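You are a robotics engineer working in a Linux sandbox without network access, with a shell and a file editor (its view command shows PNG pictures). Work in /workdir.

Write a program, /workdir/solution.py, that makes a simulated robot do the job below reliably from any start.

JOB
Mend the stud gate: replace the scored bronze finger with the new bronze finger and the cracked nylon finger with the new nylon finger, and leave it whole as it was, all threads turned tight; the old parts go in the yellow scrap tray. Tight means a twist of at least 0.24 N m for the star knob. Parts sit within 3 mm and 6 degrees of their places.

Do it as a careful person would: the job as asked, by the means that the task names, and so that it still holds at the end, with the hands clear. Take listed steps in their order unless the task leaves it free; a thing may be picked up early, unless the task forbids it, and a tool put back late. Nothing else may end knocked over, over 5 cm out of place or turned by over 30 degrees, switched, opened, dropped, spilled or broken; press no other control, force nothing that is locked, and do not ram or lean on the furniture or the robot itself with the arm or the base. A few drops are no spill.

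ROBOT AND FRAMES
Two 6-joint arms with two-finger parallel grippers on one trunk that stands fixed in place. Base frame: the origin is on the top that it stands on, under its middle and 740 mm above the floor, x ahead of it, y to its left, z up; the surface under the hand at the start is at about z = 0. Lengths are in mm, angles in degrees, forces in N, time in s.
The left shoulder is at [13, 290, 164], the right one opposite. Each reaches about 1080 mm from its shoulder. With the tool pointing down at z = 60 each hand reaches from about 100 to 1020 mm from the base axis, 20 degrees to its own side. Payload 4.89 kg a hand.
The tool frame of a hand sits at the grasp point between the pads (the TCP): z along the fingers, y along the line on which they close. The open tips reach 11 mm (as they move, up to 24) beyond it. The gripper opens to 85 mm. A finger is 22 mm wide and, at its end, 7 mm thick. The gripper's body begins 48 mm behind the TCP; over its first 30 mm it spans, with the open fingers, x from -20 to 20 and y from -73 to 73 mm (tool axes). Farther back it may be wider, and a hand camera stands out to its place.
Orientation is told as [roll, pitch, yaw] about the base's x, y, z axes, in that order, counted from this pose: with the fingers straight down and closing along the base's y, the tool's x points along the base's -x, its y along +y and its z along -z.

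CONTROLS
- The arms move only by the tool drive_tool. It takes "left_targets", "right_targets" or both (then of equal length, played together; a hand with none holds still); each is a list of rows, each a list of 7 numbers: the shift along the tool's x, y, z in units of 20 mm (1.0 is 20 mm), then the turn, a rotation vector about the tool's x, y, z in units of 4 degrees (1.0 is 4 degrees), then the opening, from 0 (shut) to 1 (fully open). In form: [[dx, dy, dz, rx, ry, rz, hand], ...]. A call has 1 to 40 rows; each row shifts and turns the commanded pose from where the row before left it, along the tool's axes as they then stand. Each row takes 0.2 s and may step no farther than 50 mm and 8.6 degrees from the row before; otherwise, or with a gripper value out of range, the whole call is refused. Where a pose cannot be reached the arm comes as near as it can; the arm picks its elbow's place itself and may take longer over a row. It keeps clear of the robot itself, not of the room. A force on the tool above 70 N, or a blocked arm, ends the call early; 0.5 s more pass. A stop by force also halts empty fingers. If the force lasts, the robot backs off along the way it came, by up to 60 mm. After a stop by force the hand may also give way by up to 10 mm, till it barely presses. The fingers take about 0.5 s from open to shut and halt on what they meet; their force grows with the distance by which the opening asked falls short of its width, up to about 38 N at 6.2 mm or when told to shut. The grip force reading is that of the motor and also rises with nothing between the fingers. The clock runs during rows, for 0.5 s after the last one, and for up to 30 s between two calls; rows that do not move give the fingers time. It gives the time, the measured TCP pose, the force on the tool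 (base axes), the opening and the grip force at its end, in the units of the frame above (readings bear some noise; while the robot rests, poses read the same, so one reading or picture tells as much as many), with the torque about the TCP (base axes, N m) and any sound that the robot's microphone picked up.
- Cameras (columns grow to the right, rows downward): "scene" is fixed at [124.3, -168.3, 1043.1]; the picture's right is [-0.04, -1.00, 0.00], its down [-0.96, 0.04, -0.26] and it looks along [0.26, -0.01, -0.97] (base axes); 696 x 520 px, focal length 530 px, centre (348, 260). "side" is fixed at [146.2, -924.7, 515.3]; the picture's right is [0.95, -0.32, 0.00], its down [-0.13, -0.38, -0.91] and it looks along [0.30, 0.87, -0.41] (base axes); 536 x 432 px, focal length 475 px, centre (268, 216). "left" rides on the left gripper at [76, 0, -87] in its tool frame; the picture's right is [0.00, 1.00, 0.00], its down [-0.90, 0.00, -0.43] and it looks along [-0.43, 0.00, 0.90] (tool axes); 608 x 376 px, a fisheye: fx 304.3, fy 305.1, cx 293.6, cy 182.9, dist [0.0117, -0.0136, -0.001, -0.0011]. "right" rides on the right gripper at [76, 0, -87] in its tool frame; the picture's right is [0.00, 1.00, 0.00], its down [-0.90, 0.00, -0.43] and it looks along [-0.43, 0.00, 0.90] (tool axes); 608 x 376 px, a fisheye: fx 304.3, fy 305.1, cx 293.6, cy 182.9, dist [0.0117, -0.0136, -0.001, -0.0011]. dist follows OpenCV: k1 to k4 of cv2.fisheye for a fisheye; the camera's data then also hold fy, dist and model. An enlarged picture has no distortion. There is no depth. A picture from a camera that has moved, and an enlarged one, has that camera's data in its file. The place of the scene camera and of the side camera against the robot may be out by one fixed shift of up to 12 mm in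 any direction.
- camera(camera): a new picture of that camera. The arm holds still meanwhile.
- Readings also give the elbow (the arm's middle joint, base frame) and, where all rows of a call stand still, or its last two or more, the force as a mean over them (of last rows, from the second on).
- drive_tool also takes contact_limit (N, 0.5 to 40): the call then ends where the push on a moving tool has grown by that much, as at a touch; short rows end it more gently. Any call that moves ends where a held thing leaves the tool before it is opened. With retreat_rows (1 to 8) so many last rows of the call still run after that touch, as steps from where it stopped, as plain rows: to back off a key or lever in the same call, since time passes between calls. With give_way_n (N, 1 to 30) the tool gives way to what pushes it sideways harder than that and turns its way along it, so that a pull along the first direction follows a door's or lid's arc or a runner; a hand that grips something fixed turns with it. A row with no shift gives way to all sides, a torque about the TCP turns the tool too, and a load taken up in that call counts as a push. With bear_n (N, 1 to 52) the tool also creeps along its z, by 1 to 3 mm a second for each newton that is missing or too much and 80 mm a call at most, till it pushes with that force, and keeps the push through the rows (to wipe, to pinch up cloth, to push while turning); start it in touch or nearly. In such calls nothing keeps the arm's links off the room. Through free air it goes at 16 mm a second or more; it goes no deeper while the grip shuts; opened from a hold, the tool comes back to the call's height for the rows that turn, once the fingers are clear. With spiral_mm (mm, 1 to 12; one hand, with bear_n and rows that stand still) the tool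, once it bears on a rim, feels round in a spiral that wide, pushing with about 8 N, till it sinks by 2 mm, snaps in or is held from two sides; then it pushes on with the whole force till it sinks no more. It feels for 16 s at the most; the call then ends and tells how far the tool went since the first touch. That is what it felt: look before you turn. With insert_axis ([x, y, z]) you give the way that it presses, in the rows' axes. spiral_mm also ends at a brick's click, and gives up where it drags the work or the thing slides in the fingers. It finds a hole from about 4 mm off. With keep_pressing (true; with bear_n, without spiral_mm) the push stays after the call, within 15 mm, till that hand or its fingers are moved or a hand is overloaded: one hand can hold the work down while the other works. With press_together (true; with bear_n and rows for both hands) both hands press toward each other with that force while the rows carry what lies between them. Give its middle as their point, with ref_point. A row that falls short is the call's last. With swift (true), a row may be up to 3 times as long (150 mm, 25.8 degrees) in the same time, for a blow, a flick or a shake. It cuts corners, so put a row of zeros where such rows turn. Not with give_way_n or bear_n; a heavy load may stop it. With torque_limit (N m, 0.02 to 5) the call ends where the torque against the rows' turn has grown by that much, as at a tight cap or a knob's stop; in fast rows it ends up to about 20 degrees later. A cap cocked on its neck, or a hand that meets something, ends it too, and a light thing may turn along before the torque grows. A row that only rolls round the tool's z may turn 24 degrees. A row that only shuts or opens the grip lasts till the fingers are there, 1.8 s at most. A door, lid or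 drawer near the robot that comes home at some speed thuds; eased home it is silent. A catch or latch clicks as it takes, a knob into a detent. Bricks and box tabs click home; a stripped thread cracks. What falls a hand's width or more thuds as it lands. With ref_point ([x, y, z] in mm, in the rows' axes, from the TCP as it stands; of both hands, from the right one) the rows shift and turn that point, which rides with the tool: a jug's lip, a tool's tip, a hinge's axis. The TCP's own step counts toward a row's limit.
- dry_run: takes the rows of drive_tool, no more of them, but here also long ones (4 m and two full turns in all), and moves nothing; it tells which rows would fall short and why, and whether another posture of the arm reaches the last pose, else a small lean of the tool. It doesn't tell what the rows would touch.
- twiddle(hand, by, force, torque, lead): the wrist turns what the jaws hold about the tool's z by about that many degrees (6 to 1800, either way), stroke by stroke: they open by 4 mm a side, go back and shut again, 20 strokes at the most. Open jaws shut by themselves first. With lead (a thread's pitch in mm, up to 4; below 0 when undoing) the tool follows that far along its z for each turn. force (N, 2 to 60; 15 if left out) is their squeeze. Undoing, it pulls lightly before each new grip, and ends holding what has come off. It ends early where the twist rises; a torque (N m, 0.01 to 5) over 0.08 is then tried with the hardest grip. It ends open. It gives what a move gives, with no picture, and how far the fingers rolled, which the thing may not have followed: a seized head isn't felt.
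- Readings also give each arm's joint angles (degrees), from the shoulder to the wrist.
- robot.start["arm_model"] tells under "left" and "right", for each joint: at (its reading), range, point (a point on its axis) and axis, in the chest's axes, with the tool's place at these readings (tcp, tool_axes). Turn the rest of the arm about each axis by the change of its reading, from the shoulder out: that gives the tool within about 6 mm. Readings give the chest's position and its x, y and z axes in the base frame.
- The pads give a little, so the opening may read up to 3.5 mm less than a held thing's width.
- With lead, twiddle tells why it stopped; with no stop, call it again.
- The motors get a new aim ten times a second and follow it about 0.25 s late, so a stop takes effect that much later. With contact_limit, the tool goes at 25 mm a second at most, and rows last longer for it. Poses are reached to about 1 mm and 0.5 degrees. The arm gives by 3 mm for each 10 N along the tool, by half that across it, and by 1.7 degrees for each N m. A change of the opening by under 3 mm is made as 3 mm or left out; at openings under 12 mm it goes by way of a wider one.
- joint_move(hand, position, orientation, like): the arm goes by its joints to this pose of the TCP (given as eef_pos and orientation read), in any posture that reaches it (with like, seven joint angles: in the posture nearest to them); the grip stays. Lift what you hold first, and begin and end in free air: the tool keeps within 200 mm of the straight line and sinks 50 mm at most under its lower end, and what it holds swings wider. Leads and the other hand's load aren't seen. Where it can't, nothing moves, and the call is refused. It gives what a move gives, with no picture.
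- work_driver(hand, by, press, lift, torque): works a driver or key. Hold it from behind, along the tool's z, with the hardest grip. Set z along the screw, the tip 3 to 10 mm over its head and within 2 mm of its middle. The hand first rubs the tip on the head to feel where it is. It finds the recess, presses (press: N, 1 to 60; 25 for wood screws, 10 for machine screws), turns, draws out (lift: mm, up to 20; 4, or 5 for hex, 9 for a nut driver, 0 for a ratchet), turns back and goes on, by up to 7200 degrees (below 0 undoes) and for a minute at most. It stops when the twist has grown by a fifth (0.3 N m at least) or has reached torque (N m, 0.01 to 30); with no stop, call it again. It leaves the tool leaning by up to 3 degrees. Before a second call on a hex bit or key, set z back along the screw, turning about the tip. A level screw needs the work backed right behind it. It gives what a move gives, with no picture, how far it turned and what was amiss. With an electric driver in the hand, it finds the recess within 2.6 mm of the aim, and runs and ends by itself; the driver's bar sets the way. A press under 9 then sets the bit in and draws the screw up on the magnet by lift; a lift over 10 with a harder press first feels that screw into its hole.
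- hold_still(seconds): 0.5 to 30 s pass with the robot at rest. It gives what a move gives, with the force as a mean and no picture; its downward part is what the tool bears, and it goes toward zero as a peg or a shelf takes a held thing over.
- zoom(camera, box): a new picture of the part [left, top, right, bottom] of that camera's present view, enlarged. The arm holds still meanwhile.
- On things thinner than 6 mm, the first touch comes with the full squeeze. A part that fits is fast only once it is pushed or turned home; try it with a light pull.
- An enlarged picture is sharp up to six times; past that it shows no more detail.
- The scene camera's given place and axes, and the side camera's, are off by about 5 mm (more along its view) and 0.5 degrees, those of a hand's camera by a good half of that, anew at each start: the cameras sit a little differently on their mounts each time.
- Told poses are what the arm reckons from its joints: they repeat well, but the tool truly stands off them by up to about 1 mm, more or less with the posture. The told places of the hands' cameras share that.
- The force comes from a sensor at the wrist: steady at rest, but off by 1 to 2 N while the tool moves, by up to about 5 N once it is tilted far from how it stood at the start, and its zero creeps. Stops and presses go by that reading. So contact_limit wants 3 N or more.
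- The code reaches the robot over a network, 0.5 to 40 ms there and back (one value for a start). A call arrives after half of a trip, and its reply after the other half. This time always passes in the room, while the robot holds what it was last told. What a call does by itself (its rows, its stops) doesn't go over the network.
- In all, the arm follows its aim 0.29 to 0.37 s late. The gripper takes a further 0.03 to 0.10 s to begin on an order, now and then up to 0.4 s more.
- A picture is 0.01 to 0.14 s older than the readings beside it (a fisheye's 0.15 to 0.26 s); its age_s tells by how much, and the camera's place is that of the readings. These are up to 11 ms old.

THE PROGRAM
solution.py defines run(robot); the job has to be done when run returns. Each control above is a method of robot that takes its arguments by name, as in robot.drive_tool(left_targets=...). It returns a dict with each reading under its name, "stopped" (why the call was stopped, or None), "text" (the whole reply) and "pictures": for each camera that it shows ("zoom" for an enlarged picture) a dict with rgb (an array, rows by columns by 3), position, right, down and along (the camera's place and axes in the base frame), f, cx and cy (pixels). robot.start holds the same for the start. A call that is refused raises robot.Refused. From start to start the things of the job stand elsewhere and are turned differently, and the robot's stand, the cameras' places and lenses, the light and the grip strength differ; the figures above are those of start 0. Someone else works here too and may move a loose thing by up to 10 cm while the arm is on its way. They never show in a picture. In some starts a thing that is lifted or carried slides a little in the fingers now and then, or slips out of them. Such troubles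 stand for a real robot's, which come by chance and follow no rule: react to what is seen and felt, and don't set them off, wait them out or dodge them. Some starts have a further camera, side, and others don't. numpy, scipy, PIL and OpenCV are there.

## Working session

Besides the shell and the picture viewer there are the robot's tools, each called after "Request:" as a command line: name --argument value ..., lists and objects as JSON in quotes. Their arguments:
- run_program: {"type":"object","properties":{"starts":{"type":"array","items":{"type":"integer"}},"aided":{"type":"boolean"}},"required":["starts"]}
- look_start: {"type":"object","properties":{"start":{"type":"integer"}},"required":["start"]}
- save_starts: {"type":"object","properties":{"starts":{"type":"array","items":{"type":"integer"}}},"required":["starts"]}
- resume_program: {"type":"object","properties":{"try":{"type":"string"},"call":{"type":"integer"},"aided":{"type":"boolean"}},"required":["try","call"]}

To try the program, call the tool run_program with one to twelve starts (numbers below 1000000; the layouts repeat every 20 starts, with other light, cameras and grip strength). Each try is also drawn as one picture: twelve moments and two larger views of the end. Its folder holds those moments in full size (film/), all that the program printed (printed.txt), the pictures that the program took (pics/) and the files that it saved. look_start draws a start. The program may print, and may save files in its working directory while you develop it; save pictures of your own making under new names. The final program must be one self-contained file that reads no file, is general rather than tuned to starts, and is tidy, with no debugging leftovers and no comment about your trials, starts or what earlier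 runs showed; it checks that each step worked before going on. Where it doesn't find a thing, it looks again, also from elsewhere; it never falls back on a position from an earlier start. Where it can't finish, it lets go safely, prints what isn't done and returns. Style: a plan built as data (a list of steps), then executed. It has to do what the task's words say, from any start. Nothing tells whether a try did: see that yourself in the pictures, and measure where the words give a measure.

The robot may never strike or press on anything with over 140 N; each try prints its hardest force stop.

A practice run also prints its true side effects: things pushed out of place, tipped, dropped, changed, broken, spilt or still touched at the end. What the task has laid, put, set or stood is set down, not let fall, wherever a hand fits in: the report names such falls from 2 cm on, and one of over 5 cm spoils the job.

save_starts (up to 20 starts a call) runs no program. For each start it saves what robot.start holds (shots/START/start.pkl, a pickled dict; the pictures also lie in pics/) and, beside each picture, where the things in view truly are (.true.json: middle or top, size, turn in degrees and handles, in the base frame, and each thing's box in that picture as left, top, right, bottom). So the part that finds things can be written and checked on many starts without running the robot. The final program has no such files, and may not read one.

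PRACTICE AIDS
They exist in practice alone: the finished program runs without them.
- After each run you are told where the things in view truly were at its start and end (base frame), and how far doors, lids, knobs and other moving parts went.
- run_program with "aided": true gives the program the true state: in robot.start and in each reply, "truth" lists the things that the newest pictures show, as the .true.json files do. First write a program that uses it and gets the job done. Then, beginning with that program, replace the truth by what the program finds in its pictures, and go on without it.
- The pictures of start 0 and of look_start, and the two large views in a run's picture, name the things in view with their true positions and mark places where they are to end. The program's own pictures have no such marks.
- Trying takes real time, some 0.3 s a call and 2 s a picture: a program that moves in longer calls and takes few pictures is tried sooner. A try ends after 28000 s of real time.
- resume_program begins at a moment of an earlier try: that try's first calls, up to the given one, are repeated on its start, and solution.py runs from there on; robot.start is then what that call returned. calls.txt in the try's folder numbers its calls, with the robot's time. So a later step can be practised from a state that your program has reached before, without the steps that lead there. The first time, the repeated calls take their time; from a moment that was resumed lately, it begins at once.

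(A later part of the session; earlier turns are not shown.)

```bash
cd /workdir; cat src/e_bench.py src/f_plan.py
```

```text
# ---------------------------------------------------------------- what is on the bench

MAP_CELL, MAP_X, MAP_Y = 5.0, (-100, 900), (-800, 700)
LOW_CLUTTER, TALL_CLUTTER, CLUTTER_LEAN = 70.0, 280.0, 0.4
NEAREST_WALLS = (720.0, 520.0)
LEVEL, FREE = np.array([1, 1, 0, 0, 0, 1.0]), np.ones(6)


class Bench:
    """The job's things, and a map of where the mat has been seen; whatever else covers it counts as clutter."""

    def __init__(self, things):
        self.things = things
        self.cells = np.dstack(np.meshgrid(np.arange(*MAP_X, MAP_CELL), np.arange(*MAP_Y, MAP_CELL), [0.0], indexing="ij"))
        self.open = np.zeros(self.cells.shape[:2], bool)
        self.room, self.walls = np.full(self.open.shape, -1e3), np.array(NEAREST_WALLS)
        self.random = np.random.default_rng(0)

    def known(self, without=None):
        return [thing for thing in self.things if thing.pose is not None and thing is not without]

    def chart(self, view):
        """Adds what a view shows of the mat to the map."""
        cells, eye = self.cells.reshape(-1, 3), view.pose[:3, 3]
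        seen = (np.linalg.norm((cells - eye)[:, :2], axis=1) < eye[2]) & view.shows(cells, [])
        clear = likeness(view.sample(view.tones, self.cells), "green").ravel() > 0.03
        for thing in self.known():
            rays = (cells[seen] - eye) @ thing.pose[:3, :3]
            clear[seen] |= thing.shape.entry(carry(inverse(thing.pose), eye), rays, -4.0) < 1.1
        self.open |= (seen & clear).reshape(self.open.shape)
        clutter = ndimage.binary_opening(~self.open, np.ones((3, 3)))
        self.room = MAP_CELL * (ndimage.distance_transform_edt(~clutter) - ndimage.distance_transform_edt(clutter))
        self.walls = np.vstack([NEAREST_WALLS, self.cells[self.room > 15][:, :2]]).max(0)

    def clutter_gap(self, points):
        """Clutter counts as low at its rim and as rising toward its middle."""
        index = ((points[..., :2] - self.cells[0, 0, :2]) / MAP_CELL + 0.5).astype(int).clip(0, np.array(self.open.shape) - 1)
        above = CLUTTER_LEAN * np.maximum(points[..., 2] - LOW_CLUTTER, 0)
        return np.maximum(self.room[index[..., 0], index[..., 1]] + above, points[..., 2] - TALL_CLUTTER)

    def gap(self, points, without=None, within=30.0):
        """The distance from the known things, as far as it is within a limit."""
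        gaps = np.full(points.shape[:-1], within)
        for thing in self.known(without):
            local = carry(inverse(thing.pose), points)
            near = ((local > thing.shape.low - within) & (local < thing.shape.high + within)).all(-1)
            gaps[near] = np.minimum(gaps[near], thing.shape.distance(local[near]))
        return gaps

    def colour_match(self, thing, views):
        points = carry(thing.pose, thing.kind.core)
        others = [other for other in self.known(thing) if other.bearer is not thing]
        tones = np.vstack([view.sample(view.tones, points[None])[0][view.shows(points, others)] for view in views])
        alike = likeness(tones, thing.colour)
        return float((alike / (alike + 0.01)).sum() / (len(alike) + 1))

    def refine(self, thing, views, freedom=LEVEL, reach=8.0, pivot=None):
        """Fits the thing to the views. Returns how well it matches, from 0 to 1."""
        results = []
        for guess in [thing.pose @ spin for spin in thing.kind.spins]:
            thing.pose = guess
            support = fit(thing, views, self.known(), freedom * reach, reach, pivot)
            results.append((support * min(1.0, self.colour_match(thing, views) / 0.6), thing.pose))
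        quality, thing.pose = max(results, key=lambda result: result[0])
        return quality

    def weigh(self, thing, views, guesses):
        """Fits the thing from each guess and keeps the best match; one that hovers or sinks into something counts less."""
        results = []
        for guess in guesses:
            thing.pose, level = guess, thing.kind.lies_flat(guess)
            quality = self.refine(thing, views, LEVEL if level else FREE, 6.0)
            bulk = carry(thing.pose, thing.kind.bulk)
            contact = np.minimum(self.gap(bulk, thing), bulk[:, 2]).min() if thing.loose else 0.0
            results.append((quality - 0.04 * (not level) - 0.04 * max(abs(contact) - 2, 0), thing.pose))
        quality, pose = max(results, key=lambda result: result[0])
        twins = [pose @ symmetry for symmetry in thing.kind.symmetries]
        before = guesses[0]
        thing.pose = min(twins, key=lambda twin: 3 * angle_between(before[:3, 2], twin[:3, 2]) + difference(before, twin)[1])
        return quality

    def colour_volume(self, thing, views, corner, counts, cell):
        """For each cell of a block of space, how far all the views allow that the thing is there."""
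        cells = corner + cell * np.moveaxis(np.indices(counts), 0, -1).reshape(counts[0], -1, 3)
        others = [other for other in self.known(thing) if other.bearer is not thing]
        total, count = 0.4 * np.log(0.3), 0.4
        for view in views:
            depth, usual = view.backdrop(others)
            alike = likeness(view.tones, thing.colour)
            layers = np.dstack([np.log(alike / (alike + usual + 0.01) + 0.04), np.pad(depth[1:-1, 1:-1], 1)])
            layers, ahead = view.sample(layers, cells), (cells - view.pose[:3, 3]) @ view.pose[:3, 2]
            seen = (ahead > 0) & (ahead < layers[..., 1] + 1)
            total, count = total + seen * layers[..., 0], count + seen
        solid = (cells[..., 2] < 0) | (self.gap(cells, thing, 0.0) < -1)
        return np.exp(total / count).reshape(counts), solid.reshape(counts)

    def candidates(self, thing, views, middle, radius, tumbled):
        """Poses at which the views show a body of the thing's colour and size, best first: (score, pose, freedom)."""
        kind, cell = thing.kind, max(2.5, radius / 90)
        corner = np.r_[middle[:2] - radius, -2.5 * cell]
        counts = (np.array([2 * radius, 2 * radius, 125]) / cell).astype(int)
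        volume, solid = self.colour_volume(thing, views, corner, counts, cell)
        inside, around = np.where(solid, -0.5, volume), np.where(solid, 0.3, volume)

        def scores(poses):
            def mean(values, points):
                index = ((carry_all(poses, points) - corner) / cell + 0.5).astype(int).clip(0, counts - 1)
                return values[index[..., 0], index[..., 1], index[..., 2]].mean(1)
            return mean(inside, kind.core) - 0.8 * mean(around, kind.halo) - 0.001 * poses[:, 2, 3]

        smooth = ndimage.uniform_filter(inside, 3)
        lattice = np.moveaxis(np.indices(counts), 0, -1)[::2, ::2].reshape(-1, 3)
        lattice = lattice[np.argsort(-smooth[tuple(lattice.T)])]
        groups = []
        for rest in kind.rests if tumbled else kind.rests[:1]:
            layer = round((carry(rest, kind.core)[:, 2].mean() - corner[2]) / cell)
            seeds = lattice[(lattice[:, 2] == layer) & (smooth[tuple(lattice.T)] > 0.35)][:2500]
            groups.append(((corner + cell * seeds) * [1, 1, 0], [flat(0, 0, 0, yaw) @ rest for yaw in range(0, 360, 15)], LEVEL))
        if tumbled:
            seeds = corner + cell * lattice[lattice[:, 2] % 2 == 0][:4000]
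            seeds = seeds[self.gap(seeds, thing, 60.0) < 0.6 * kind.shape.radius + 5][:1200:4]
            groups.append((seeds, [frame(axes=axes) for axes in Rotation.random(300, self.random).as_matrix()], FREE))
        found = []
        for seeds, turns, freedom in groups:
            if len(seeds):
                found += [(score, pose, freedom) for score, pose in self.climb(scores, seeds, np.array(turns), freedom)]
        chosen = []
        for score, pose, freedom in sorted(found, key=lambda entry: -entry[0]):
            outline = carry(pose, kind.core[:25])
            apart = [np.linalg.norm(outline[:, None] - carry(other, kind.core), axis=2).min(1).max()
                     for _, other, its_freedom in chosen if its_freedom is freedom]
            if score > 0.12 and len(apart) < 3 and min(apart, default=99) > 11:
                chosen.append((score, pose, freedom))
        return chosen

    def climb(self, scores, seeds, turns, freedom, climbers=30, trials=24):
        """Tries every turn at every seed, then improves the best poses by ever smaller random steps."""
        starts = []
        for seed in seeds:
            poses = frame(seed) @ turns
            values = scores(poses)
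            starts.append((values.max(), poses[values.argmax()]))
        poses = np.array([pose for _, pose in sorted(starts, key=lambda start: -start[0])[:3 * climbers:3]])
        for size in np.geomspace(6, 0.7, 18):
            steps = self.random.normal(size=(len(poses), trials, 6)) * freedom * size * [1, 1, 1, 2.5, 2.5, 2.5]
            steps[:, 0] = 0
            tried = np.repeat(poses, trials, 0)
            tried[:, :3, :3] = Rotation.from_rotvec(steps[..., 3:].reshape(-1, 3), degrees=True).as_matrix() @ tried[:, :3, :3]
            tried[:, :3, 3] += steps[..., :3].reshape(-1, 3)
            values = scores(tried).reshape(-1, trials)
            poses = tried[np.arange(len(poses)) * trials + values.argmax(1)]
        return zip(values.max(1), poses)

    def search(self, thing, views, middle, radius):
        """Looks for the thing in any attitude. Sets its pose to the best match and returns the quality."""
        guesses = [flat(*middle) @ thing.kind.rests[0] if thing.pose is None else thing.pose]
        for _, pose, _ in self.candidates(thing, views, middle, radius, thing.loose):
            guesses += thing.kind.variants(pose)
        return self.weigh(thing, views, guesses)


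# ---------------------------------------------------------------- choosing grips, places and heights

PLAY = 14.0
MAX_LEAN = 62.0
REGRIP_COST, SNAG_COST = 25.0, 8.0


class Planner:
    def __init__(self, bench, arm):
        self.bench, self.arm, self.snags = bench, arm, []

    def has_room(self, tools):
        """Whether the arm stays off the walls, and the hand off the robot's mast and arm bases, at each tool pose."""
        joints = posture(tools, self.arm.side)[0][..., :2]
        room = ((joints + [[70], [70], [75], [60]]).max(1) < self.bench.walls).all(1)
        hand = np.stack([joints[:, 0], tools[:, :2, 3], tools[:, :2, 3] + 50 * tools[:, :2, 0]])
        for axis, radius in ROBOT_COLUMNS:
            room &= np.linalg.norm(hand - axis, axis=2).min(0) > radius
        return room

    def reaches(self, tools):
        return posture(tools, self.arm.side)[3] & self.has_room(tools)

    def snag_costs(self, tools):
        """The price of going again where the hand was held up."""
        near = lambda snag: (np.linalg.norm((tools - snag)[:, :2, 3], axis=1) < 60) & (tools[:, :3, 2] @ snag[:3, 2] > 0.93)
        return SNAG_COST * sum(map(near, self.snags), np.zeros(len(tools)))

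    def gaps(self, tools, openings, without):
        """For each tool pose: the hand's gaps to the known things and to the clutter."""
        housings = posture(tools, self.arm.side)[0][:, :3]
        outline = np.vstack([hand_outline(round(opening)) for opening in openings])
        points = np.hstack([carry_all(tools, outline), (housings[:, :, None] + 65 * BALL).reshape(len(tools), -1, 3)])
        return np.minimum(self.bench.gap(points, without, 12.0), points[..., 2]).min(1), self.bench.clutter_gap(points).min(1)

    def clear(self, tools, held):
        hard, soft = self.gaps(tools, [self.arm.asked_opening], held)
        if held is not None:
            points = carry_all(tools, carry(held.local, held.kind.bulk))
            hard = np.minimum(hard, np.minimum(self.bench.gap(points, held, 14.0), points[..., 2]).min(1) - 7)
            soft = np.minimum(soft, self.bench.clutter_gap(points).min(1) - 7)
        return (hard > 6) & (soft > 0)

    def headroom(self, tools, held):
        """By how much each tool pose has to be raised for the hand and its load to be clear of everything."""
        heights, blocked = np.zeros(len(tools)), np.arange(len(tools))
        while len(blocked):
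            lifted = tools[blocked]
            lifted[:, 2, 3] += heights[blocked]
            blocked = blocked[~self.clear(lifted, held)]
            heights[blocked] += 4 + heights[blocked] // 10
        return heights

    def course(self, goal, held):
        """Poses from the hand's place to a goal, raised over what is in the way and bent where the arm lacks room."""
        tools = np.array([self.arm.aim] + self.arm.path(self.arm.aim, goal, 22.0))
        for _ in range(15):
            heights = ndimage.maximum_filter1d(self.headroom(tools, held), 3)
            course = np.array(list(map(raised, tools, heights)))
            cramped = 1 + np.flatnonzero(~self.has_room(course)[1:-1])
            if not len(cramped):
                return course
            tools[cramped, :3, 3] += 12 * unit((MIDDLE - tools[cramped, :3, 3]) * [1, 1, 0])
        self.snags.append(goal)
        raise Setback("the arm has no room on its way")

    def lookout(self, point, yaw, height, held):
        """The nearest clear and reachable pose from which the hand's camera looks down on a point."""
        inward = unit((MIDDLE - point) * [1, 1, 0])
        options = sorted(itertools.product(range(0, 330, 20), range(0, 200, 40), (0, 30, -30, 90, -90)),
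                         key=lambda option: option[0] + 1.5 * option[1] + abs(option[2]))
        tools = np.array([down(point + (height + up) * Z + back * inward, yaw + spin) for up, back, spin in options])
        usable = self.clear(tools, held) & self.reaches(tools)
        if not usable.any():
            raise Setback("there is no place to look from")
        return tools[np.where(usable, self.snag_costs(tools), np.inf).argmin()]

    def grip_costs(self, thing, pose, grips, wanted):
        """What it costs to hold the thing at a pose with each of the wanted grips (inf: impossible)."""
        tools, widths = pose @ np.array([grip[0] for grip in grips]), np.array([grip[1] for grip in grips])
        lean = np.degrees(np.arccos(np.clip(-tools[:, 2, 2], -1, 1)))
        wanted, costs = wanted & (lean < MAX_LEAN) & self.reaches(tools), np.full(len(grips), np.inf)
        for width in np.unique(widths[wanted]):
            some = np.flatnonzero(wanted & (widths == width))
            hard, soft = self.gaps(tools[some], [width, width + PLAY + 4], thing)
            cost = (lean[some] / 20) ** 2 + 0.1 * np.maximum(5 - hard, 0) + 0.08 * np.maximum(15 - soft, 0)
            costs[some] = np.where((hard > 0.3) & (soft > -25), cost, np.inf)
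        return costs + self.snag_costs(tools)

    def free_spots(self, thing, near, wish, count):
        """Spots on the open mat, close to a point and with about the wished room round the thing, each with its cost."""
        spots = self.bench.cells[::3, ::3].reshape(-1, 3) + 5 * Z
        room = np.minimum(self.bench.clutter_gap(spots), self.bench.gap(spots, thing, 200.0)) - thing.shape.radius
        stretch = np.linalg.norm(spots - BASE_AXIS[self.arm.side], axis=1)
        costs = np.linalg.norm((spots - near)[:, :2], axis=1) / 100 + 0.06 * np.maximum(wish - room, 0)
        tools = frame(axes=TOOL_DOWN) + np.pad(spots[:, :, None], ((0, 0), (0, 1), (3, 0)))
        costs[(room < 15) | (stretch < 330) | ~self.reaches(tools) | (self.snag_costs(tools) > 0)] = np.inf
        chosen = []
        while len(chosen) < count and np.isfinite(costs.min()):
            chosen.append((spots[costs.argmin()] * [1, 1, 0], costs.min()))
            costs[np.linalg.norm(spots - chosen[-1][0], axis=1) < 90] = np.inf
        return chosen

    def mat_poses(self, thing, near, rests, wish=45.0, count=3):
        """Ways to lay the thing on the open mat, each with its cost; turning it costs a little."""
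        poses = [(flat(*spot, yaw) @ rest, cost) for spot, cost in self.free_spots(thing, near, wish, count)
                 for rest in rests for yaw in range(0, 360, 30)]
        return [(pose, cost + difference(pose, thing.pose)[1] / 300) for pose, cost in poses]

    def route(self, thing, goals, regrip=False):
        """The grip to use next and where to put the thing with it: a goal, or a stop on the mat for a new grip."""
        grips = list(thing.kind.grips)
        if thing.bearer is self.arm:
            grips.append((inverse(thing.local), thing.width, 0.0))
            start = np.r_[np.full(len(grips) - 1, np.inf), 0.0]
        else:
            start = self.grip_costs(thing, thing.pose, grips, np.ones(len(grips), bool))
        own = np.array([grip[2] for grip in grips])
        table = lambda places, wanted: np.array([cost + self.grip_costs(thing, pose, grips, wanted) for pose, cost in places])
        if not np.isfinite(start).any() or not goals:
            thing.unsure = True
            raise Setback(f"there is no way to move the {thing.name}")
        for margin in () if regrip else (2, 1e3):
            totals = table(goals, start + own < (start + own).min() + margin) + start + own
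            if np.isfinite(totals.min()):
                goal, grip = np.unravel_index(totals.argmin(), totals.shape)
                return grips[grip], goals[goal][0]
        stops = self.mat_poses(thing, thing.pose[:3, 3], thing.kind.rests, wish=90.0, count=2)
        tried = (np.arange(len(grips)) < len(thing.kind.grips)) & (own < 1.7)
        to_go, at_stops = table(goals, tried).min(0) + own, table(stops, tried | np.isfinite(start))
        for _ in range(4 if stops else 0):
            through = at_stops + own + REGRIP_COST + (at_stops + np.where(tried, to_go, np.inf)).min(1, keepdims=True)
            to_go = np.minimum(to_go, through.min(0))
        if not stops or not np.isfinite((through + start).min()):
            raise Setback(f"there is no way to turn the {thing.name}")
        stop, grip = np.unravel_index((through + start).argmin(), through.shape)
        return grips[grip], stops[stop][0]
```

```bash
cd /workdir; cat src/g_job.py; cat dev/hooks.py dev/build.sh dev/sub.py dev/base.py dev/sumry.py
```

```text
# ---------------------------------------------------------------- the job

WIDE, CLOSE = 376, 290
MATCH = 0.6
ATTEMPTS = 9
PITCH, TIGHTENING_TORQUE = 1.25, 0.4
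IN_JAWS = np.array([0.5, 0.05, 0.5, 0.08, 0.7, 0.08])


class Job:
    def __init__(self, robot):
        self.arm, self.idle_arm = Arm(robot, "left"), Arm(robot, "right")
        self.hand_camera, self.scene_camera = Camera(robot, "left", self.arm), Camera(robot, "scene")
        self.gate, self.tray = Thing("stud gate", GATE_KIND, "blue", "steel"), Thing("scrap tray", TRAY_KIND, "yellow")
        self.cover, self.knob = Thing("gate cover", COVER_KIND, "blue"), Thing("star knob", KNOB_KIND, "black")
        self.old = [Thing("scored bronze finger", FINGER_KIND, "brown"), Thing("cracked nylon finger", FINGER_KIND, "khaki")]
        self.new = [Thing("new bronze finger", FINGER_KIND, "gold"), Thing("new nylon finger", FINGER_KIND, "white")]
        for part, seat in zip([self.cover, self.knob, *self.old], [COVER_SEAT, KNOB_SEAT, *FINGER_SEATS]):
            part.seat = seat
            part.ride(self.gate, seat)
        self.bench = Bench([self.gate, self.tray, self.cover, self.knob, *self.old, *self.new])
        self.planner, self.overviews = Planner(self.bench, self.arm), []

    @property
    def held(self):
        return next((thing for thing in self.bench.things if thing.bearer is self.arm), None)

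    # -- moving

    def move(self, *goals, **how):
        """Moves the hand and tells whether it got there. Notices when its load is gone."""
        there, held = self.arm.move(*goals, **how), self.held
        if held is not None and ("left the tool" in (self.arm.stopped or "") or self.arm.opening < held.width - 7):
            held.ride(None)
            held.unsure = True
            self.arm.move(opening=held.width + PLAY, rest=5)
            self.arm.move(raised(self.arm.aim, 40), contact_limit=10)
            raise Setback(f"the {held.name} slipped out of the hand")
        return there

    def travel(self, goal, opening=None):
        """Rises clear of everything and goes to a pose, keeping low over whatever is in the way."""
        if opening is not None and abs(opening - self.arm.asked_opening) > 1:
            self.rise()
            self.arm.asked_opening = opening
        first, *course = self.planner.course(goal, self.held)
        if first[2, 3] > self.arm.aim[2, 3] and not self.move(first, contact_limit=20):
            raise Setback("the hand met something as it rose")
        if not self.move(*course, goal, rest=1):
            self.planner.snags.append(goal)
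            raise Setback("the hand did not get to its place")

    def rise(self):
        height = self.planner.headroom(self.arm.aim[None], self.held)[0]
        if height > 0:
            self.move(raised(self.arm.aim, height + 10), contact_limit=20)

    def stand_aside(self):
        self.travel(down(ASIDE, 0))

    # -- looking

    def look(self, point, yaw, height, width):
        self.travel(self.planner.lookout(point, yaw, height, self.held), None if self.held else FULL_OPENING)
        return self.hand_camera.shoot(width)

    def look_round(self, point, height, width, count):
        """Views of a point from several sides, starting with the side that the hand is on."""
        yaws = sorted((60, -30, -120, -195), key=lambda yaw: abs(yaw - self.arm.unwound(self.arm.aim)[3]))[:count]
        yaws = sorted(yaws, reverse=yaws[0] > np.mean(yaws))
        return [self.look(point, yaw, height, width) for yaw in yaws]

    def confirm(self, thing):
        """Checks from close by that a thing is where it is believed to be, and corrects its pose."""
        believed = thing.pose
        guesses = thing.kind.variants(believed) if thing.unsure else [believed]
        height, width = (90, CLOSE) if thing.loose else (150, WIDE)
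        views = self.look_round(believed[:3, 3], height, width, 1 + (thing.unsure or not thing.kind.lies_flat(believed)))
        if self.bench.weigh(thing, views, guesses) < MATCH:
            thing.pose = believed
            return False
        self.settle(thing)
        for view in views:
            self.bench.chart(view)
        return True

    def settle(self, thing):
        """Notes what bears a thing that has just been seen."""
        thing.ride(None)
        thing.unsure = False
        if not thing.loose:
            return
        on_gate = inverse(self.gate.pose) @ thing.pose
        if thing is self.knob:
            if np.hypot(*on_gate[:2, 3]) < 3.5 and on_gate[2, 3] > 66 and angle_between(on_gate[:3, 2], Z) < 14:
                thing.ride(self.gate, flat(0, 0, on_gate[2, 3], heading(on_gate[:3, 0])))
        elif thing.seat is not None and any(
                np.less(difference(on_gate @ twin, thing.seat), (2.2, 3.5)).all() for twin in thing.kind.symmetries):
            thing.ride(self.gate, thing.seat)
        elif self.tray.pose is not None:
            in_tray = carry(inverse(self.tray.pose) @ thing.pose, thing.shape.points)
            if (abs(in_tray[:, :2]) < [85, 65]).all() and in_tray[:, 2].mean() < 30:
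                thing.ride(self.tray)

    def likely_places(self, thing):
        """Where to search, in turn: where the thing last was, what the scene camera suggests, then all the open mat."""
        lost = thing.pose is not None
        if lost:
            yield thing.pose[:3, 3] * [1, 1, 0]
            self.stand_aside()
            self.overviews = [self.scene_camera.shoot()]
        hints = [self.bench.candidates(thing, [view], MIDDLE, 450, lost)[:3] for view in self.overviews]
        hints = [pose[:3, 3] * [1, 1, 0] for _, pose, _ in sorted(itertools.chain(*hints), key=lambda hint: -hint[0])]
        tried = []
        for place in hints + [np.array([x, y, 0.0]) for y in (0, 170, -170, 340, -340) for x in (380, 200)]:
            if all(np.linalg.norm(place - other) > 70 for other in tried):
                tried.append(place)
                yield place

    def locate(self, thing):
        if thing.pose is not None and not thing.unsure and self.confirm(thing):
            return
        thing.ride(None)
        believed, thing.unsure = thing.pose, True
        for place in self.likely_places(thing):
            try:
                views = self.look_round(place, 160, WIDE, 3)
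                if self.bench.search(thing, views, place, 190) > MATCH - 0.1 and self.confirm(thing):
                    return
            except Setback:
                if self.held is None and self.arm.stopped:
                    self.rise()
            thing.pose = believed
        raise Stuck(f"the {thing.name} is nowhere to be seen")

    # -- handling

    def reach_for(self, thing, grip, width):
        """Brings the open jaws round a thing and checks that it is between them."""
        tool, believed = thing.pose @ grip, thing.pose
        above = tool @ frame(-55 * Z)
        self.travel(above, width + PLAY)
        there = self.move(tool, contact_limit=8, rest=2)
        if there:
            quality = self.bench.refine(thing, [self.hand_camera.shoot(CLOSE)], LEVEL, 3.0)
            there = quality > MATCH - 0.2 and difference(believed, thing.pose)[0] < 3
        if not there or thing.bearer is self.gate:
            thing.pose = believed
        if not there:
            self.move(above)
            thing.unsure = True
            raise Setback(f"the {thing.name} is not where the hand went for it")

    def pick(self, thing, grip, width):
        self.reach_for(thing, grip, width)
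        if thing is self.knob and thing.bearer is self.gate:
            self.turn_off_thread()
        else:
            self.arm.grip(0)
        if abs(self.arm.opening - width) > 3.5:
            self.let_go(width)
            thing.unsure = True
            raise Setback(f"the jaws did not close on the {thing.name}")
        offset = inverse(self.arm.pose) @ thing.pose @ grip
        thing.ride(self.arm, frame(offset[:3, 3] * [1, 0, 1]) @ inverse(grip))
        thing.width = width

    def let_go(self, width):
        self.arm.grip(width + PLAY)
        self.arm.move(self.arm.aim @ frame(-55 * Z))

    def put(self, thing, goal, bearer):
        """Carries the held thing over its goal, checks hold and goal in a picture, and lowers it till it is borne."""
        tool = lambda: goal @ inverse(thing.local)
        height = self.planner.headroom(tool()[None], thing)[0]
        self.travel(raised(tool(), height))
        view = self.hand_camera.shoot(WIDE if bearer is self.tray else CLOSE + 40)
        self.check_hold(thing, view)
        if bearer is not None:
            goal = self.check_bearer(bearer, view) @ goal
        if np.isinf(self.planner.grip_costs(thing, goal, [(inverse(thing.local), thing.width)], np.ones(1, bool))[0]):
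            raise Setback(f"the {thing.name} has slid too far in the jaws")
        self.move(raised(tool(), height - 4), rest=1)
        self.move(raised(tool(), -2.5), contact_limit=7, rest=1)
        if thing.pose[2, 3] - goal[2, 3] > 4.5:
            self.planner.snags += [tool()] * (bearer is not self.gate)
            self.move(raised(self.arm.aim, height))
            thing.misses += 1
            raise Setback(f"the {thing.name} met something above its place")
        thing.ride(None, goal)
        thing.misses = 0
        if thing is self.knob and bearer is self.gate:
            self.arm.twiddle(by=360, force=20, torque=TIGHTENING_TORQUE, lead=PITCH)
        self.let_go(thing.width)

    def check_hold(self, thing, view):
        self.bench.refine(thing, [view], IN_JAWS, 8.0, pivot=self.arm.pose)

    def check_bearer(self, bearer, view):
        """Fits the gate or the tray anew from where the hand stands. Returns how it has shifted."""
        believed = bearer.pose
        if bearer is self.gate:
            fit(bearer, [view], self.bench.known(), [0.7, 0.7, 0, 0, 0, 0.3], 2.5)
        elif self.bench.refine(bearer, [view]) < MATCH - 0.1:
            bearer.pose = believed
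            self.locate(bearer)
            raise Setback(f"the {bearer.name} is not where it was")
        return bearer.pose @ inverse(believed)

    def bring(self, thing, bearer, goals, arrived):
        """Moves a thing till it is seen to have arrived, taking it up again after any mishap."""
        for _ in range(ATTEMPTS):
            try:
                if self.held is None:
                    self.locate(thing)
                    if arrived():
                        return
                    (grip, width, _), _ = self.planner.route(thing, goals())
                    self.pick(thing, grip, width)
                places = goals()
                _, place = self.planner.route(thing, places, regrip=thing.misses > 1)
                self.put(thing, place, bearer if any(place is pose for pose, _ in places) else None)
            except Setback as setback:
                print(f"Trying again: {setback}.")
        raise Stuck(f"the {thing.name} could not be brought to its place")

    def turn_off_thread(self):
        start = self.arm.pose[2, 3]
        while self.arm.pose[2, 3] < start + 14:
            before = self.arm.pose[2, 3]
            if "come off" in self.arm.twiddle(by=-1080, force=20, torque=1.0, lead=-PITCH):
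                self.arm.asked_opening = 0.0
                self.knob.pose = raised(self.knob.pose, self.arm.pose[2, 3] - start - 1.5)
                return
            if self.arm.pose[2, 3] < before + 0.3:
                break
        self.arm.asked_opening = self.arm.opening

    # -- the steps

    def survey(self):
        """Clears the view, finds the gate, calibrates the hand's camera on it, and finds the tray and the new fingers."""
        for arm, place in ((self.arm, ASIDE), (self.idle_arm, PARKING)):
            if not arm.move(raised(arm.pose, 420 - arm.pose[2, 3]), down(place, 0), rest=2):
                raise Stuck(f"the {arm.side} hand did not get out of the way")
            self.overviews.append(self.scene_camera.shoot())
            self.bench.chart(self.overviews[-1])
        self.locate(self.gate)
        middle = self.gate.pose[:3, 3] + 40 * Z
        views = [self.look(middle + shift * unit(turn(Z, yaw) @ Y), yaw, height, CLOSE + 40)
                 for yaw, shift, height in ((-180, 30, 110), (-90, -30, 140), (0, 30, 80), (80, -30, 110))]
        if fit(self.gate, views, self.bench.known(), [8, 8, 0.2, 0, 0, 3], 8.0) < MATCH:
            raise Stuck("the gate does not look as it should")
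        self.hand_camera.calibrated = True
        matches = []
        for seats in (FINGER_SEATS, FINGER_SEATS[::-1]):
            for finger, seat in zip(self.old, seats):
                finger.local = seat
            matches.append((sum(self.bench.colour_match(finger, views) for finger in self.old), seats))
        for old, new, seat in zip(self.old, self.new, max(matches, key=lambda match: match[0])[1]):
            old.local = old.seat = new.seat = seat
        self.stand_aside()
        for view in views + [self.hand_camera.shoot(WIDE)]:
            self.bench.chart(view)
        for thing in (self.tray, *self.new):
            self.locate(thing)

    def set_aside(self, part):
        def arrived():
            bulk = carry(part.pose, part.kind.bulk)
            room = min(self.bench.gap(bulk, part).min(), self.bench.clutter_gap(bulk).min())
            return part.kind.lies_flat(part.pose) and part.pose[2, 2] > 0.9 and room > 10

        self.bring(part, None, lambda: self.planner.mat_poses(part, self.gate.pose[:3, 3], part.kind.rests[:1]), arrived)

    def scrap(self, finger):
        def goals():
            spots = [(0, y, yaw) for y in (-30, 0, 30) for yaw in (0, 180)] + [(x, 0, yaw) for x in (-45, 45) for yaw in (90, -90)]
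            poses = [self.tray.pose @ flat(x, y, 4, yaw) @ rest for x, y, yaw in spots for rest in finger.kind.rests[:4]]
            rooms = [self.bench.gap(carry(raised(pose, 12), finger.kind.bulk), finger).min() for pose in poses]
            return [(pose, difference(pose, finger.pose)[0] / 100 + difference(pose, finger.pose)[1] / 300 + 0.3 * max(12 - room, 0))
                    for pose, room in zip(poses, rooms) if room > 6]

        self.bring(finger, self.tray, goals, lambda: finger.bearer is self.tray)

    def install(self, part):
        goals = lambda: [(self.gate.pose @ part.seat @ twin, 3.0 * k) for k, twin in enumerate(part.kind.symmetries)]
        self.bring(part, self.gate, goals, lambda: part.bearer is self.gate)

    def screw_on(self, knob):
        goals = lambda: [(self.gate.pose @ KNOB_ON_STUD @ flat(0, 0, 0, yaw), abs(yaw) / 300) for yaw in range(-180, 180, 30)]
        for _ in range(ATTEMPTS):
            self.bring(knob, self.gate, goals, lambda: knob.bearer is self.gate)
            if knob.tight and knob.local[2, 3] < KNOB_SEAT[2, 3] + 2:
                return
            try:
                self.reach_for(knob, inverse(knob.pose) @ down(knob.pose[:3, 3] + 15 * Z, heading(self.gate.pose[:3, 0])), 38)
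                for _ in range(4):
                    knob.tight = "rose to the torque" in self.arm.twiddle(by=1080, force=20, torque=TIGHTENING_TORQUE, lead=PITCH)
                    if knob.tight or self.arm.pose[2, 3] < self.gate.pose[2, 3] + 84:
                        break
                self.let_go(38)
                knob.local = KNOB_SEAT
            except Setback as setback:
                print(f"Trying again: {setback}.")
        raise Stuck("the star knob could not be turned tight")

    def withdraw(self):
        """Sets down whatever is held and takes the hand clear."""
        held = self.held
        with contextlib.suppress(Setback):
            if held is not None:
                self.put(held, self.planner.route(held, self.planner.mat_poses(held, held.pose[:3, 3], held.kind.rests))[1], None)
        if self.held is not None:
            self.arm.move(raised(self.arm.aim, -self.arm.aim[2, 3]), contact_limit=7)
            held.ride(None)
            self.let_go(held.width)
        with contextlib.suppress(Setback):
            self.stand_aside()


def run(robot):
    job = Job(robot)
    plan = [
        ("find the gate, the tray and the new fingers", job.survey),
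        ("unscrew the star knob and set it aside", job.set_aside, job.knob),
        ("lift off the cover and set it aside", job.set_aside, job.cover),
        ("put the scored bronze finger in the scrap tray", job.scrap, job.old[0]),
        ("fit the new bronze finger", job.install, job.new[0]),
        ("put the cracked nylon finger in the scrap tray", job.scrap, job.old[1]),
        ("fit the new nylon finger", job.install, job.new[1]),
        ("put the cover back", job.install, job.cover),
        ("screw the star knob on tight", job.screw_on, job.knob),
        ("take the hand clear", job.stand_aside),
    ]
    for number, (what, step, *things) in enumerate(plan):
        try:
            step(*things)
        except (Stuck, Setback, robot.Refused) as trouble:
            print(f"Stopped: {trouble}. Not done:", "; ".join(entry[0] for entry in plan[number:]))
            job.withdraw()
            return
        print("Done:", what)


# ======== development hooks (not part of the final program)
import time as _time, pickle as _pickle, traceback as _tb, builtins as _bi
_LOG=open('log.txt','w'); _S=dict(t=0,truth={},n=0,depth=0,job=None,pics=0)
def _log(*a): _bi.print(f"{_S['t']:6.1f} #{_S['n']}",'  '*_S['depth'],*a,file=_LOG,flush=True)
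def print(*a):
    _log('>>>',*a)
    if not str(a[0]).startswith('Done'): _bi.print(f"{_S['t']:.0f}",*a)
def _f(v): return '['+' '.join(f'{x:.1f}' for x in np.ravel(v))+']'
class _Robot:
    def __init__(s,r): s.r=r; s.start=r.start; s.Refused=r.Refused; s.note(r.start)
    def note(s,rep):
        _S['t']=rep.get('time_s',_S['t'])
        for t in rep.get('truth') or []: _S['truth'][t['name']]=t
    def __getattr__(s,name):
        def call(**kw):
            rep=getattr(s.r,name)(**kw); _S['n']+=1; s.note(rep)
            if name=='twiddle' or rep.get('stopped'): _log(name,{k:v for k,v in kw.items() if 'targets' not in k},'->',(rep.get('stopped') or '')[:70],rep.get('left_eef_pos'),'op',rep.get('left_opening'),'F',rep.get('left_ft_force'),'T',rep.get('left_torque'))
            elif 'out of reach' in rep.get('text',''): _log('REACH',[l for l in rep['text'].splitlines() if 'out of reach' in l],rep.get('left_eef_pos'),rep.get('left_orientation'))
            return rep
        return call
def _pose(th):
    if th.pose is None: return 'None'
    p=th.pose; s=f'{_f(p[:3,3])} yaw {heading(p[:3,0]):.1f} up {_f(p[2,:3]*57.3)}'
    t=_S['truth'].get(th.name)
    if t and 'centre' in t: s+=f" TRUE d{_f(p[:3,3]-t['centre'])} yaw {t['yaw']+90:.0f} tilt {t['tilt']}"
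    return s
def _draw(views,th,tag):
    ims=[]
    for v in views[:4]:
        im=np.ascontiguousarray((255*(v.rgb[:,:,::-1]/255)**.7).astype(np.uint8)); K=_S['job'].bench.known()
        for m in K:
            for u in v.project(v.edges(m,K)[0]): cv2.circle(im,(int((u[0]-.5)*4),int((u[1]-.5)*4)),3,(0,0,255) if m is th else (0,255,255),-1,cv2.LINE_AA,2)
        ims.append(cv2.resize(im,(608,608)))
    cv2.imwrite(f"ov{_S['n']:03d}_{tag}.jpg",np.hstack(ims),[1,85])
def _wrap(cls,name,after=None,enter=False):
    f=getattr(cls,name)
    def g(self,*a,**k):
        nm=[x.name for x in a if isinstance(x,Thing)]
        if enter: _log(name,*nm); _S['depth']+=1
        t0=_time.process_time()
        try: r=f(self,*a,**k)
        finally: _S['depth']-=enter
        if after: after(self,r,_time.process_time()-t0,*a,**k)
        return r
    setattr(cls,name,g)
def _after_refine(b,r,dt,th,views,*a,**k):
    if not _S.get('searching'):
        _log(f'refine {th.name} x{len(views)} q={r:.2f} col={b.colour_match(th,views):.2f}',_pose(th),f'{dt:.1f}s'); _draw(views,th,'refine')
_vi=View.__init__
def _vi2(v,p,c): _vi(v,p,c); v.opening=c.arm.opening if c.arm else 0
View.__init__=_vi2
_search=Bench.search
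def _search2(b,th,views,middle,radius):
    _pickle.dump(dict(views=[{k:(np.uint8(x+.5) if k=='rgb' else np.float16(x) if k=='tones' else x) for k,x in v.__dict__.items() if k not in('jaws','camera')}|{'jaws':[(round(v.opening),j[1]) for j in v.jaws],'mount':v.camera.mount} for v in views],things={t.name:(t.pose,getattr(t.bearer,'name',None)) for t in b.things},name=th.name,middle=middle,radius=radius,truth=_S['truth'].get(th.name)),open(f"search{_S['n']:03d}.pkl",'wb')) if th.pose is not None else None
    _S['searching']=True; t0=_time.process_time(); r=_search(b,th,views,middle,radius); _S['searching']=False
    _log(f'search {th.name} at {_f(middle)} q={r:.2f}',_pose(th),f'{_time.process_time()-t0:.1f}s'); _draw(views,th,'search'); return r
Bench.search=_search2
_wrap(Bench,'refine',_after_refine)
_weigh=Bench.weigh
def _weigh2(b,th,views,g):
    if _S.get('searching'): return _weigh(b,th,views,g)
    _S['searching']=True; t0=_time.process_time(); r=_weigh(b,th,views,g); _S['searching']=False
    _after_refine(b,r,_time.process_time()-t0,th,views); return r
Bench.weigh=_weigh2
_wrap(Planner,'route',lambda p,r,dt,th,*a,**k:_log(f'route grip {_f(r[0][0][:3,3])} way {_f(r[0][0][:3,2])} w{r[0][1]} lean {angle_between(-Z,(th.pose@r[0][0])[:3,2]):.0f}/{angle_between(-Z,(r[1]@r[0][0])[:3,2]):.0f} -> {_f(r[1][:3,3])} yaw {heading(r[1][:3,0]):.0f} up {_f(r[1][2,:3])} {dt:.1f}s'))
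for _n in ('locate','pick','put'): _wrap(Job,_n,enter=True)
_ch=Job.check_hold
def _ch2(j,th,view):
    b=th.local; r=_ch(j,th,view); d=th.local@inverse(b)
    _log('hold change',_f(th.local[:3,3]-b[:3,3]),'axis tilt',_f(np.cross(b[:3,2],th.local[:3,2])*57.3),'rot',_f(Rotation.from_matrix(d[:3,:3]).as_rotvec(degrees=True))); return r
Job.check_hold=_ch2
_wrap(Job,'check_bearer',lambda j,r,dt,b,v:_log('bearer',_pose(b)))
_wrap(Job,'let_go',lambda j,r,dt,w:None)
_lg=Job.let_go
def _lg2(j,*a): _log('let go at',_f(j.arm.pose[:3,3]),'F',_f(j.arm.force),'op',j.arm.opening); return _lg(j,*a)
Job.let_go=_lg2
_wrap(Job,'survey',lambda j,r,dt:_log('gate',_pose(j.gate),'mount',_f(j.hand_camera.mount),'bronze slot',j.old[0].seat[1,3],'walls',j.bench.walls) or cv2.imwrite('map.png',(j.bench.room>0).astype(np.uint8)[::-1,::-1]*255))
_init=Job.__init__
def _init2(j,robot): _init(j,robot); _S['job']=j
Job.__init__=_init2
_run=run
def run(robot):
    try: _run(_Robot(robot))
    except Exception: _log(_tb.format_exc()); raise
    _log('cpu',_time.process_time())
#!/bin/bash
cd /workdir; cat src/*.py "$@" > solution.py; (cd /tmp && PYTHONDONTWRITEBYTECODE=1 python3 -c "
import time;t=time.time()
exec(compile(open('/workdir/solution.py').read(),'solution.py','exec'));print('built',len(open('/workdir/solution.py').readlines()),'lines, load',round(time.time()-t,1),'s',[len(k.grips) for k in (FINGER_KIND,COVER_KIND,KNOB_KIND)],len(hand_outline(30)))")
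def sub(f,a,b,n=1):
    f={'a':'src/a_geom.py','b':'src/b_parts.py','c':'src/c_arm.py','d':'src/d_view.py','e':'src/e_bench.py','f':'src/f_plan.py','g':'src/g_job.py','h':'dev/hooks.py'}.get(f,f)
    s=open(f).read(); assert s.count(a)>=1,(f,a); assert n==0 or s.count(a)==n,(f,a,s.count(a)); open(f,'w').write(s.replace(a,b))
import pickle,sys,json,glob,time,types
sys.path.insert(0,'/workdir/dev'); from mont import mont
for f in sorted(glob.glob('/workdir/src/*.py')): exec(compile(open(f).read(),f,'exec'))
np.set_printoptions(precision=2,suppress=True,linewidth=200)
def loadpic(path):
    d=json.load(open(path[:-4]+'.json')); d['rgb']=cv2.imread(path)[:,:,::-1].copy(); return d
def draw(view,movers,things,scale=1,gamma=.7):
    im=(255*(view.rgb[:,:,::-1]/255)**gamma).astype(np.uint8); im=cv2.resize(im,None,fx=scale,fy=scale,interpolation=cv2.INTER_CUBIC)
    for m in movers:
        for u in view.project(view.edges(m,things)[0]): cv2.circle(im,(int((u[0]*scale-.5)*4),int((u[1]*scale-.5)*4)),3,(0,0,255),-1,cv2.LINE_AA,2)
    return im
def truth(tr,name): return [t for t in tr if t['name']==name][0]
NS=types.SimpleNamespace
def loadsearch(path):
    d=pickle.load(open(path,'rb'))
    st=pickle.load(open('/workdir/shots/0/start.pkl','rb')); job=Job(NS(start=st))
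    by={t.name:t for t in job.bench.things}
    for n,(p,b) in d['things'].items(): by[n].bearer=None; by[n].local=p
    for n,(p,b) in d['things'].items():
        if b in by: by[n].ride(by[b])
    views=[]
    for x in d['views']:
        v=View.__new__(View); v.__dict__.update(x); v.rgb=np.float32(v.rgb); v.tones=np.float32(v.tones)
        v.jaws=[(gripper(o),p,-1.0) for o,p in x['jaws']]; v.camera=job.hand_camera; job.hand_camera.mount=x['mount']; job.hand_camera.calibrated=True; views.append(v)
    return job,by[d['name']],views,d
import sys,re,glob
for d in sys.argv[1:]:
    L=open(d+'/log.txt').read().splitlines()
    q={}
    for l in L:
        m=re.search(r'(refine|search) (.*?) (x\d|at .*?) q=(-?[\d.]+)',l)
        if m: q.setdefault(m.group(2).replace(' finger','').split()[-1]+('S' if m.group(1)=='search' else ''),[]).append(float(m.group(4)))
    print(d[5:],L[-1].strip()[:30],'|',' '.join(f'{k}:{min(v):.2f}/{len(v)}' for k,v in q.items()),'|',*[l[l.index('walls'):] for l in L if 'walls' in l])
    for l in L:
        if 'REACH' in l or 'blocked' in l or 'Traceback' in l or 'left the tool' in l: print('   ',l.strip()[:200])
        m=re.search(r'hold change \[(.*?)\] axis tilt \[(.*?)\]',l)
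        if m and (max(abs(float(x)) for x in m.group(1).split())>1.8 or max(abs(float(x)) for x in m.group(2).split())>2): print('   ',l.strip()[:110])
        m=re.search(r'refine.*TRUE d\[(.*?)\]',l)
        if m and max(abs(float(x)) for x in m.group(1).split())>2.6: print('   ',l.strip()[:170])
```

```bash
cd /workdir; df -h . | tail -1; du -sh runs; for s in 21 29 32; do grep -A1 -E "twiddle|let go" runs/020_start$s/log.txt | grep -E "twiddle|star knob" | cut -c1-230; echo; done; tail -22 runs/020_start21/log.txt | cut -c1-200; cat runs/020_start21/pics/$(ls runs/020_start21/pics | grep zoom.json | head -1) | head -c 700
```

```text
/dev/vda        252G  2.4G   79G   3% /
900M	runs
 201.4 #65    twiddle {'hand': 'left', 'by': -1080, 'force': 20, 'torque': 1.0, 'lead': -1.25} ->  [329.7, -180.1, 89.5] op 52.1 F [-0.1, 0.2, 0.0] T [-0.03, 0.0, -0.01]
 266.8 #66    twiddle {'hand': 'left', 'by': -1080, 'force': 20, 'torque': 1.0, 'lead': -1.25} ->  [330.0, -180.2, 92.5] op 52.1 F [-0.4, 0.2, -0.6] T [-0.02, -0.05, 0.0]
 328.7 #67    twiddle {'hand': 'left', 'by': -1080, 'force': 20, 'torque': 1.0, 'lead': -1.25} -> it has come off its thread and is still held [330.3, -180.4, 100.4] op 36.0 F [-0.1, 0.3, -0.5] T [-0.04, -0.01, -0.01]
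 338.0 #74  locate star knob
 578.2 #194    twiddle {'hand': 'left', 'by': 360, 'force': 20, 'torque': 0.4, 'lead': 1.25} ->  [329.9, -180.1, 92.8] op 52.1 F [0.2, -0.1, -0.4] T [0.01, 0.04, -0.01]
 580.5 #196  locate star knob
 660.2 #204  twiddle {'hand': 'left', 'by': 1080, 'force': 20, 'torque': 0.4, 'lead': 1.25} ->  [329.9, -179.9, 90.3] op 52.1 F [0.3, -0.2, 0.0] T [0.0, 0.04, -0.01]
 722.0 #205  twiddle {'hand': 'left', 'by': 1080, 'force': 20, 'torque': 0.4, 'lead': 1.25} -> the twist at the wrist rose to the torque asked for [329.9, -180.0, 89.2] op 52.8 F [0.4, -0.7, 0.2] T [0.09, 0.06, -0.01]
 724.3 #207  locate star knob

 203.3 #65    twiddle {'hand': 'left', 'by': -1080, 'force': 20, 'torque': 1.0, 'lead': -1.25} ->  [330.0, -79.3, 90.2] op 51.8 F [0.4, 0.0, 0.0] T [-0.02, 0.05, -0.01]
 267.1 #66    twiddle {'hand': 'left', 'by': -1080, 'force': 20, 'torque': 1.0, 'lead': -1.25} ->  [330.1, -79.5, 93.3] op 51.8 F [0.9, -0.8, -0.3] T [0.08, 0.1, 0.0]
 313.2 #67    twiddle {'hand': 'left', 'by': -1080, 'force': 20, 'torque': 1.0, 'lead': -1.25} -> it has come off its thread and is still held [330.3, -80.1, 101.1] op 35.8 F [1.1, 0.0, -0.4] T [-0.03, 0.13, -0.01]
 323.3 #74  locate star knob
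 552.7 #194    twiddle {'hand': 'left', 'by': 360, 'force': 20, 'torque': 0.4, 'lead': 1.25} ->  [330.3, -79.7, 92.8] op 50.9 F [0.2, 0.0, 0.2] T [-0.01, 0.02, 0.0]
 555.0 #196  locate star knob
 633.1 #204  twiddle {'hand': 'left', 'by': 1080, 'force': 20, 'torque': 0.4, 'lead': 1.25} ->  [330.3, -79.6, 90.7] op 51.8 F [0.5, 0.2, -0.3] T [-0.03, 0.05, 0.0]
 693.1 #205  twiddle {'hand': 'left', 'by': 1080, 'force': 20, 'torque': 0.4, 'lead': 1.25} -> the twist at the wrist rose to the torque asked for [330.7, -79.2, 88.0] op 52.8 F [0.0, 0.3, 0.5] T [-0.04, -0.02, 0.0]
 695.4 #207  locate star knob

 199.6 #62    twiddle {'hand': 'left', 'by': -1080, 'force': 20, 'torque': 1.0, 'lead': -1.25} ->  [279.9, -129.8, 90.1] op 52.1 F [0.7, 0.3, -0.1] T [-0.05, 0.11, 0.03]
 261.2 #63    twiddle {'hand': 'left', 'by': -1080, 'force': 20, 'torque': 1.0, 'lead': -1.25} ->  [280.0, -130.2, 92.8] op 52.1 F [0.0, 0.0, 0.0] T [0.01, 0.03, 0.01]
 322.0 #64    twiddle {'hand': 'left', 'by': -1080, 'force': 20, 'torque': 1.0, 'lead': -1.25} -> it has come off its thread and is still held [279.8, -130.3, 100.7] op 35.6 F [-0.2, 0.6, -0.4] T [-0.1, 0.0, 0.0]
 331.4 #71  locate star knob
 599.9 #213    twiddle {'hand': 'left', 'by': 360, 'force': 20, 'torque': 0.4, 'lead': 1.25} ->  [278.9, -129.2, 93.6] op 50.7 F [0.2, 0.4, 0.0] T [-0.05, 0.04, 0.02]
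 602.2 #215  locate star knob
 680.2 #223  twiddle {'hand': 'left', 'by': 1080, 'force': 20, 'torque': 0.4, 'lead': 1.25} ->  [279.7, -130.0, 89.5] op 52.1 F [0.2, 0.2, 0.1] T [-0.03, 0.04, 0.01]
 738.8 #224  twiddle {'hand': 'left', 'by': 1080, 'force': 20, 'torque': 0.4, 'lead': 1.25} -> the twist at the wrist rose to the torque asked for [280.2, -130.1, 87.5] op 52.9 F [0.0, 0.1, -0.1] T [0.01, 0.0, 0.02]
 741.1 #226  locate star knob

 523.9 #184  route grip [0.0 -0.0 14.0] way [-0.0 0.0 -1.0] w35.5 lean 0/0 -> [330.4 -180.0 79.0] yaw 0 up [-0.0 0.0 1.0] 0.3s
 523.9 #184  pick star knob
 528.9 #187    refine star knob x1 q=0.73 col=0.84 [364.6 -34.7 13.0] yaw -177.8 up [-0.0 0.0 57.3] TRUE d[0.6 0.3 0.0] yaw 183 tilt 0 0.1s
 530.5 #188  route grip [-0.3 0.2 14.4] way [-0.0 0.0 -1.0] w35.5 lean 0/0 -> [330.4 -180.0 79.0] yaw 0 up [-0.0 0.0 1.0] 0.0s
 530.5 #188  put star knob stud gate
 537.6 #191    refine star knob x1 q=0.68 col=0.91 [332.6 -180.8 97.1] yaw 0.4 up [0.1 -0.0 57.3] TRUE d[2.6 -1.8 2.1] yaw 1 tilt 0 0.1s
 537.6 #191    hold change [2.4 -0.3 -2.0] axis tilt [0.1 0.1 -0.0] rot [0.1 0.1 -0.1]
 537.6 #191    bearer [330.3 -179.8 -0.0] yaw 0.1 up [-0.0 0.0 57.3]
 540.2 #193    drive_tool {'contact_limit': 7} -> stopped in row 2 (left hand): the force on the tool changed by as much [328.8, -178.7, 94.4] op 35.7 F [0.3, -0.2, 1.2] T [-0.02, 0.01, -0.01]
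 578.2 #194    twiddle {'hand': 'left', 'by': 360, 'force': 20, 'torque': 0.4, 'lead': 1.25} ->  [329.9, -180.1, 92.8] op 52.1 F [0.2, -0.1, -0.4] T [0.01, 0.04, -0.01]
 578.2 #194    let go at [329.9 -180.1 92.8] F [0.2 -0.1 -0.4] op 52.1
 580.5 #196  locate star knob
 585.4 #200    refine star knob x2 q=0.68 col=0.96 [330.4 -179.9 77.6] yaw 2.0 up [-0.2 -3.6 57.2] TRUE d[0.4 0.1 -0.4] yaw 2 tilt 0 0.1s
 593.2 #203  refine star knob x1 q=0.73 col=0.86 [330.4 -179.5 77.6] yaw 1.1 up [-0.0 0.0 57.3] TRUE d[0.4 0.5 -0.4] yaw 2 tilt 0 0.0s
 660.2 #204  twiddle {'hand': 'left', 'by': 1080, 'force': 20, 'torque': 0.4, 'lead': 1.25} ->  [329.9, -179.9, 90.3] op 52.1 F [0.3, -0.2, 0.0] T [0.0, 0.04, -0.01]
 722.0 #205  twiddle {'hand': 'left', 'by': 1080, 'force': 20, 'torque': 0.4, 'lead': 1.25} -> the twist at the wrist rose to the torque asked for [329.9, -180.0, 89.2] op 52.8 F [0.4, -0.7, 0.2] T [0
 722.0 #205  let go at [329.9 -180.0 89.2] F [0.4 -0.7 0.2] op 52.8
 724.3 #207  locate star knob
 729.1 #211    refine star knob x2 q=0.69 col=0.95 [330.9 -180.0 71.8] yaw -11.7 up [-1.3 -3.6 57.2] TRUE d[0.9 -0.0 -0.2] yaw -11 tilt 0 0.1s
 729.1 #211  >>> Done: screw the star knob on tight
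 735.5 #212  >>> Done: take the hand clear
 735.5 #212  cpu 32.831091431
{"position": [398.9, -145.9, 307.9], "right": [0.5032, -0.8642, -0.0016], "down": [-0.7803, -0.4552, 0.4288], "along": [-0.3713, -0.2145, -0.9035], "f": 356.5, "cx": 305.1, "cy": 292.4, "age_s": 0.201}
```

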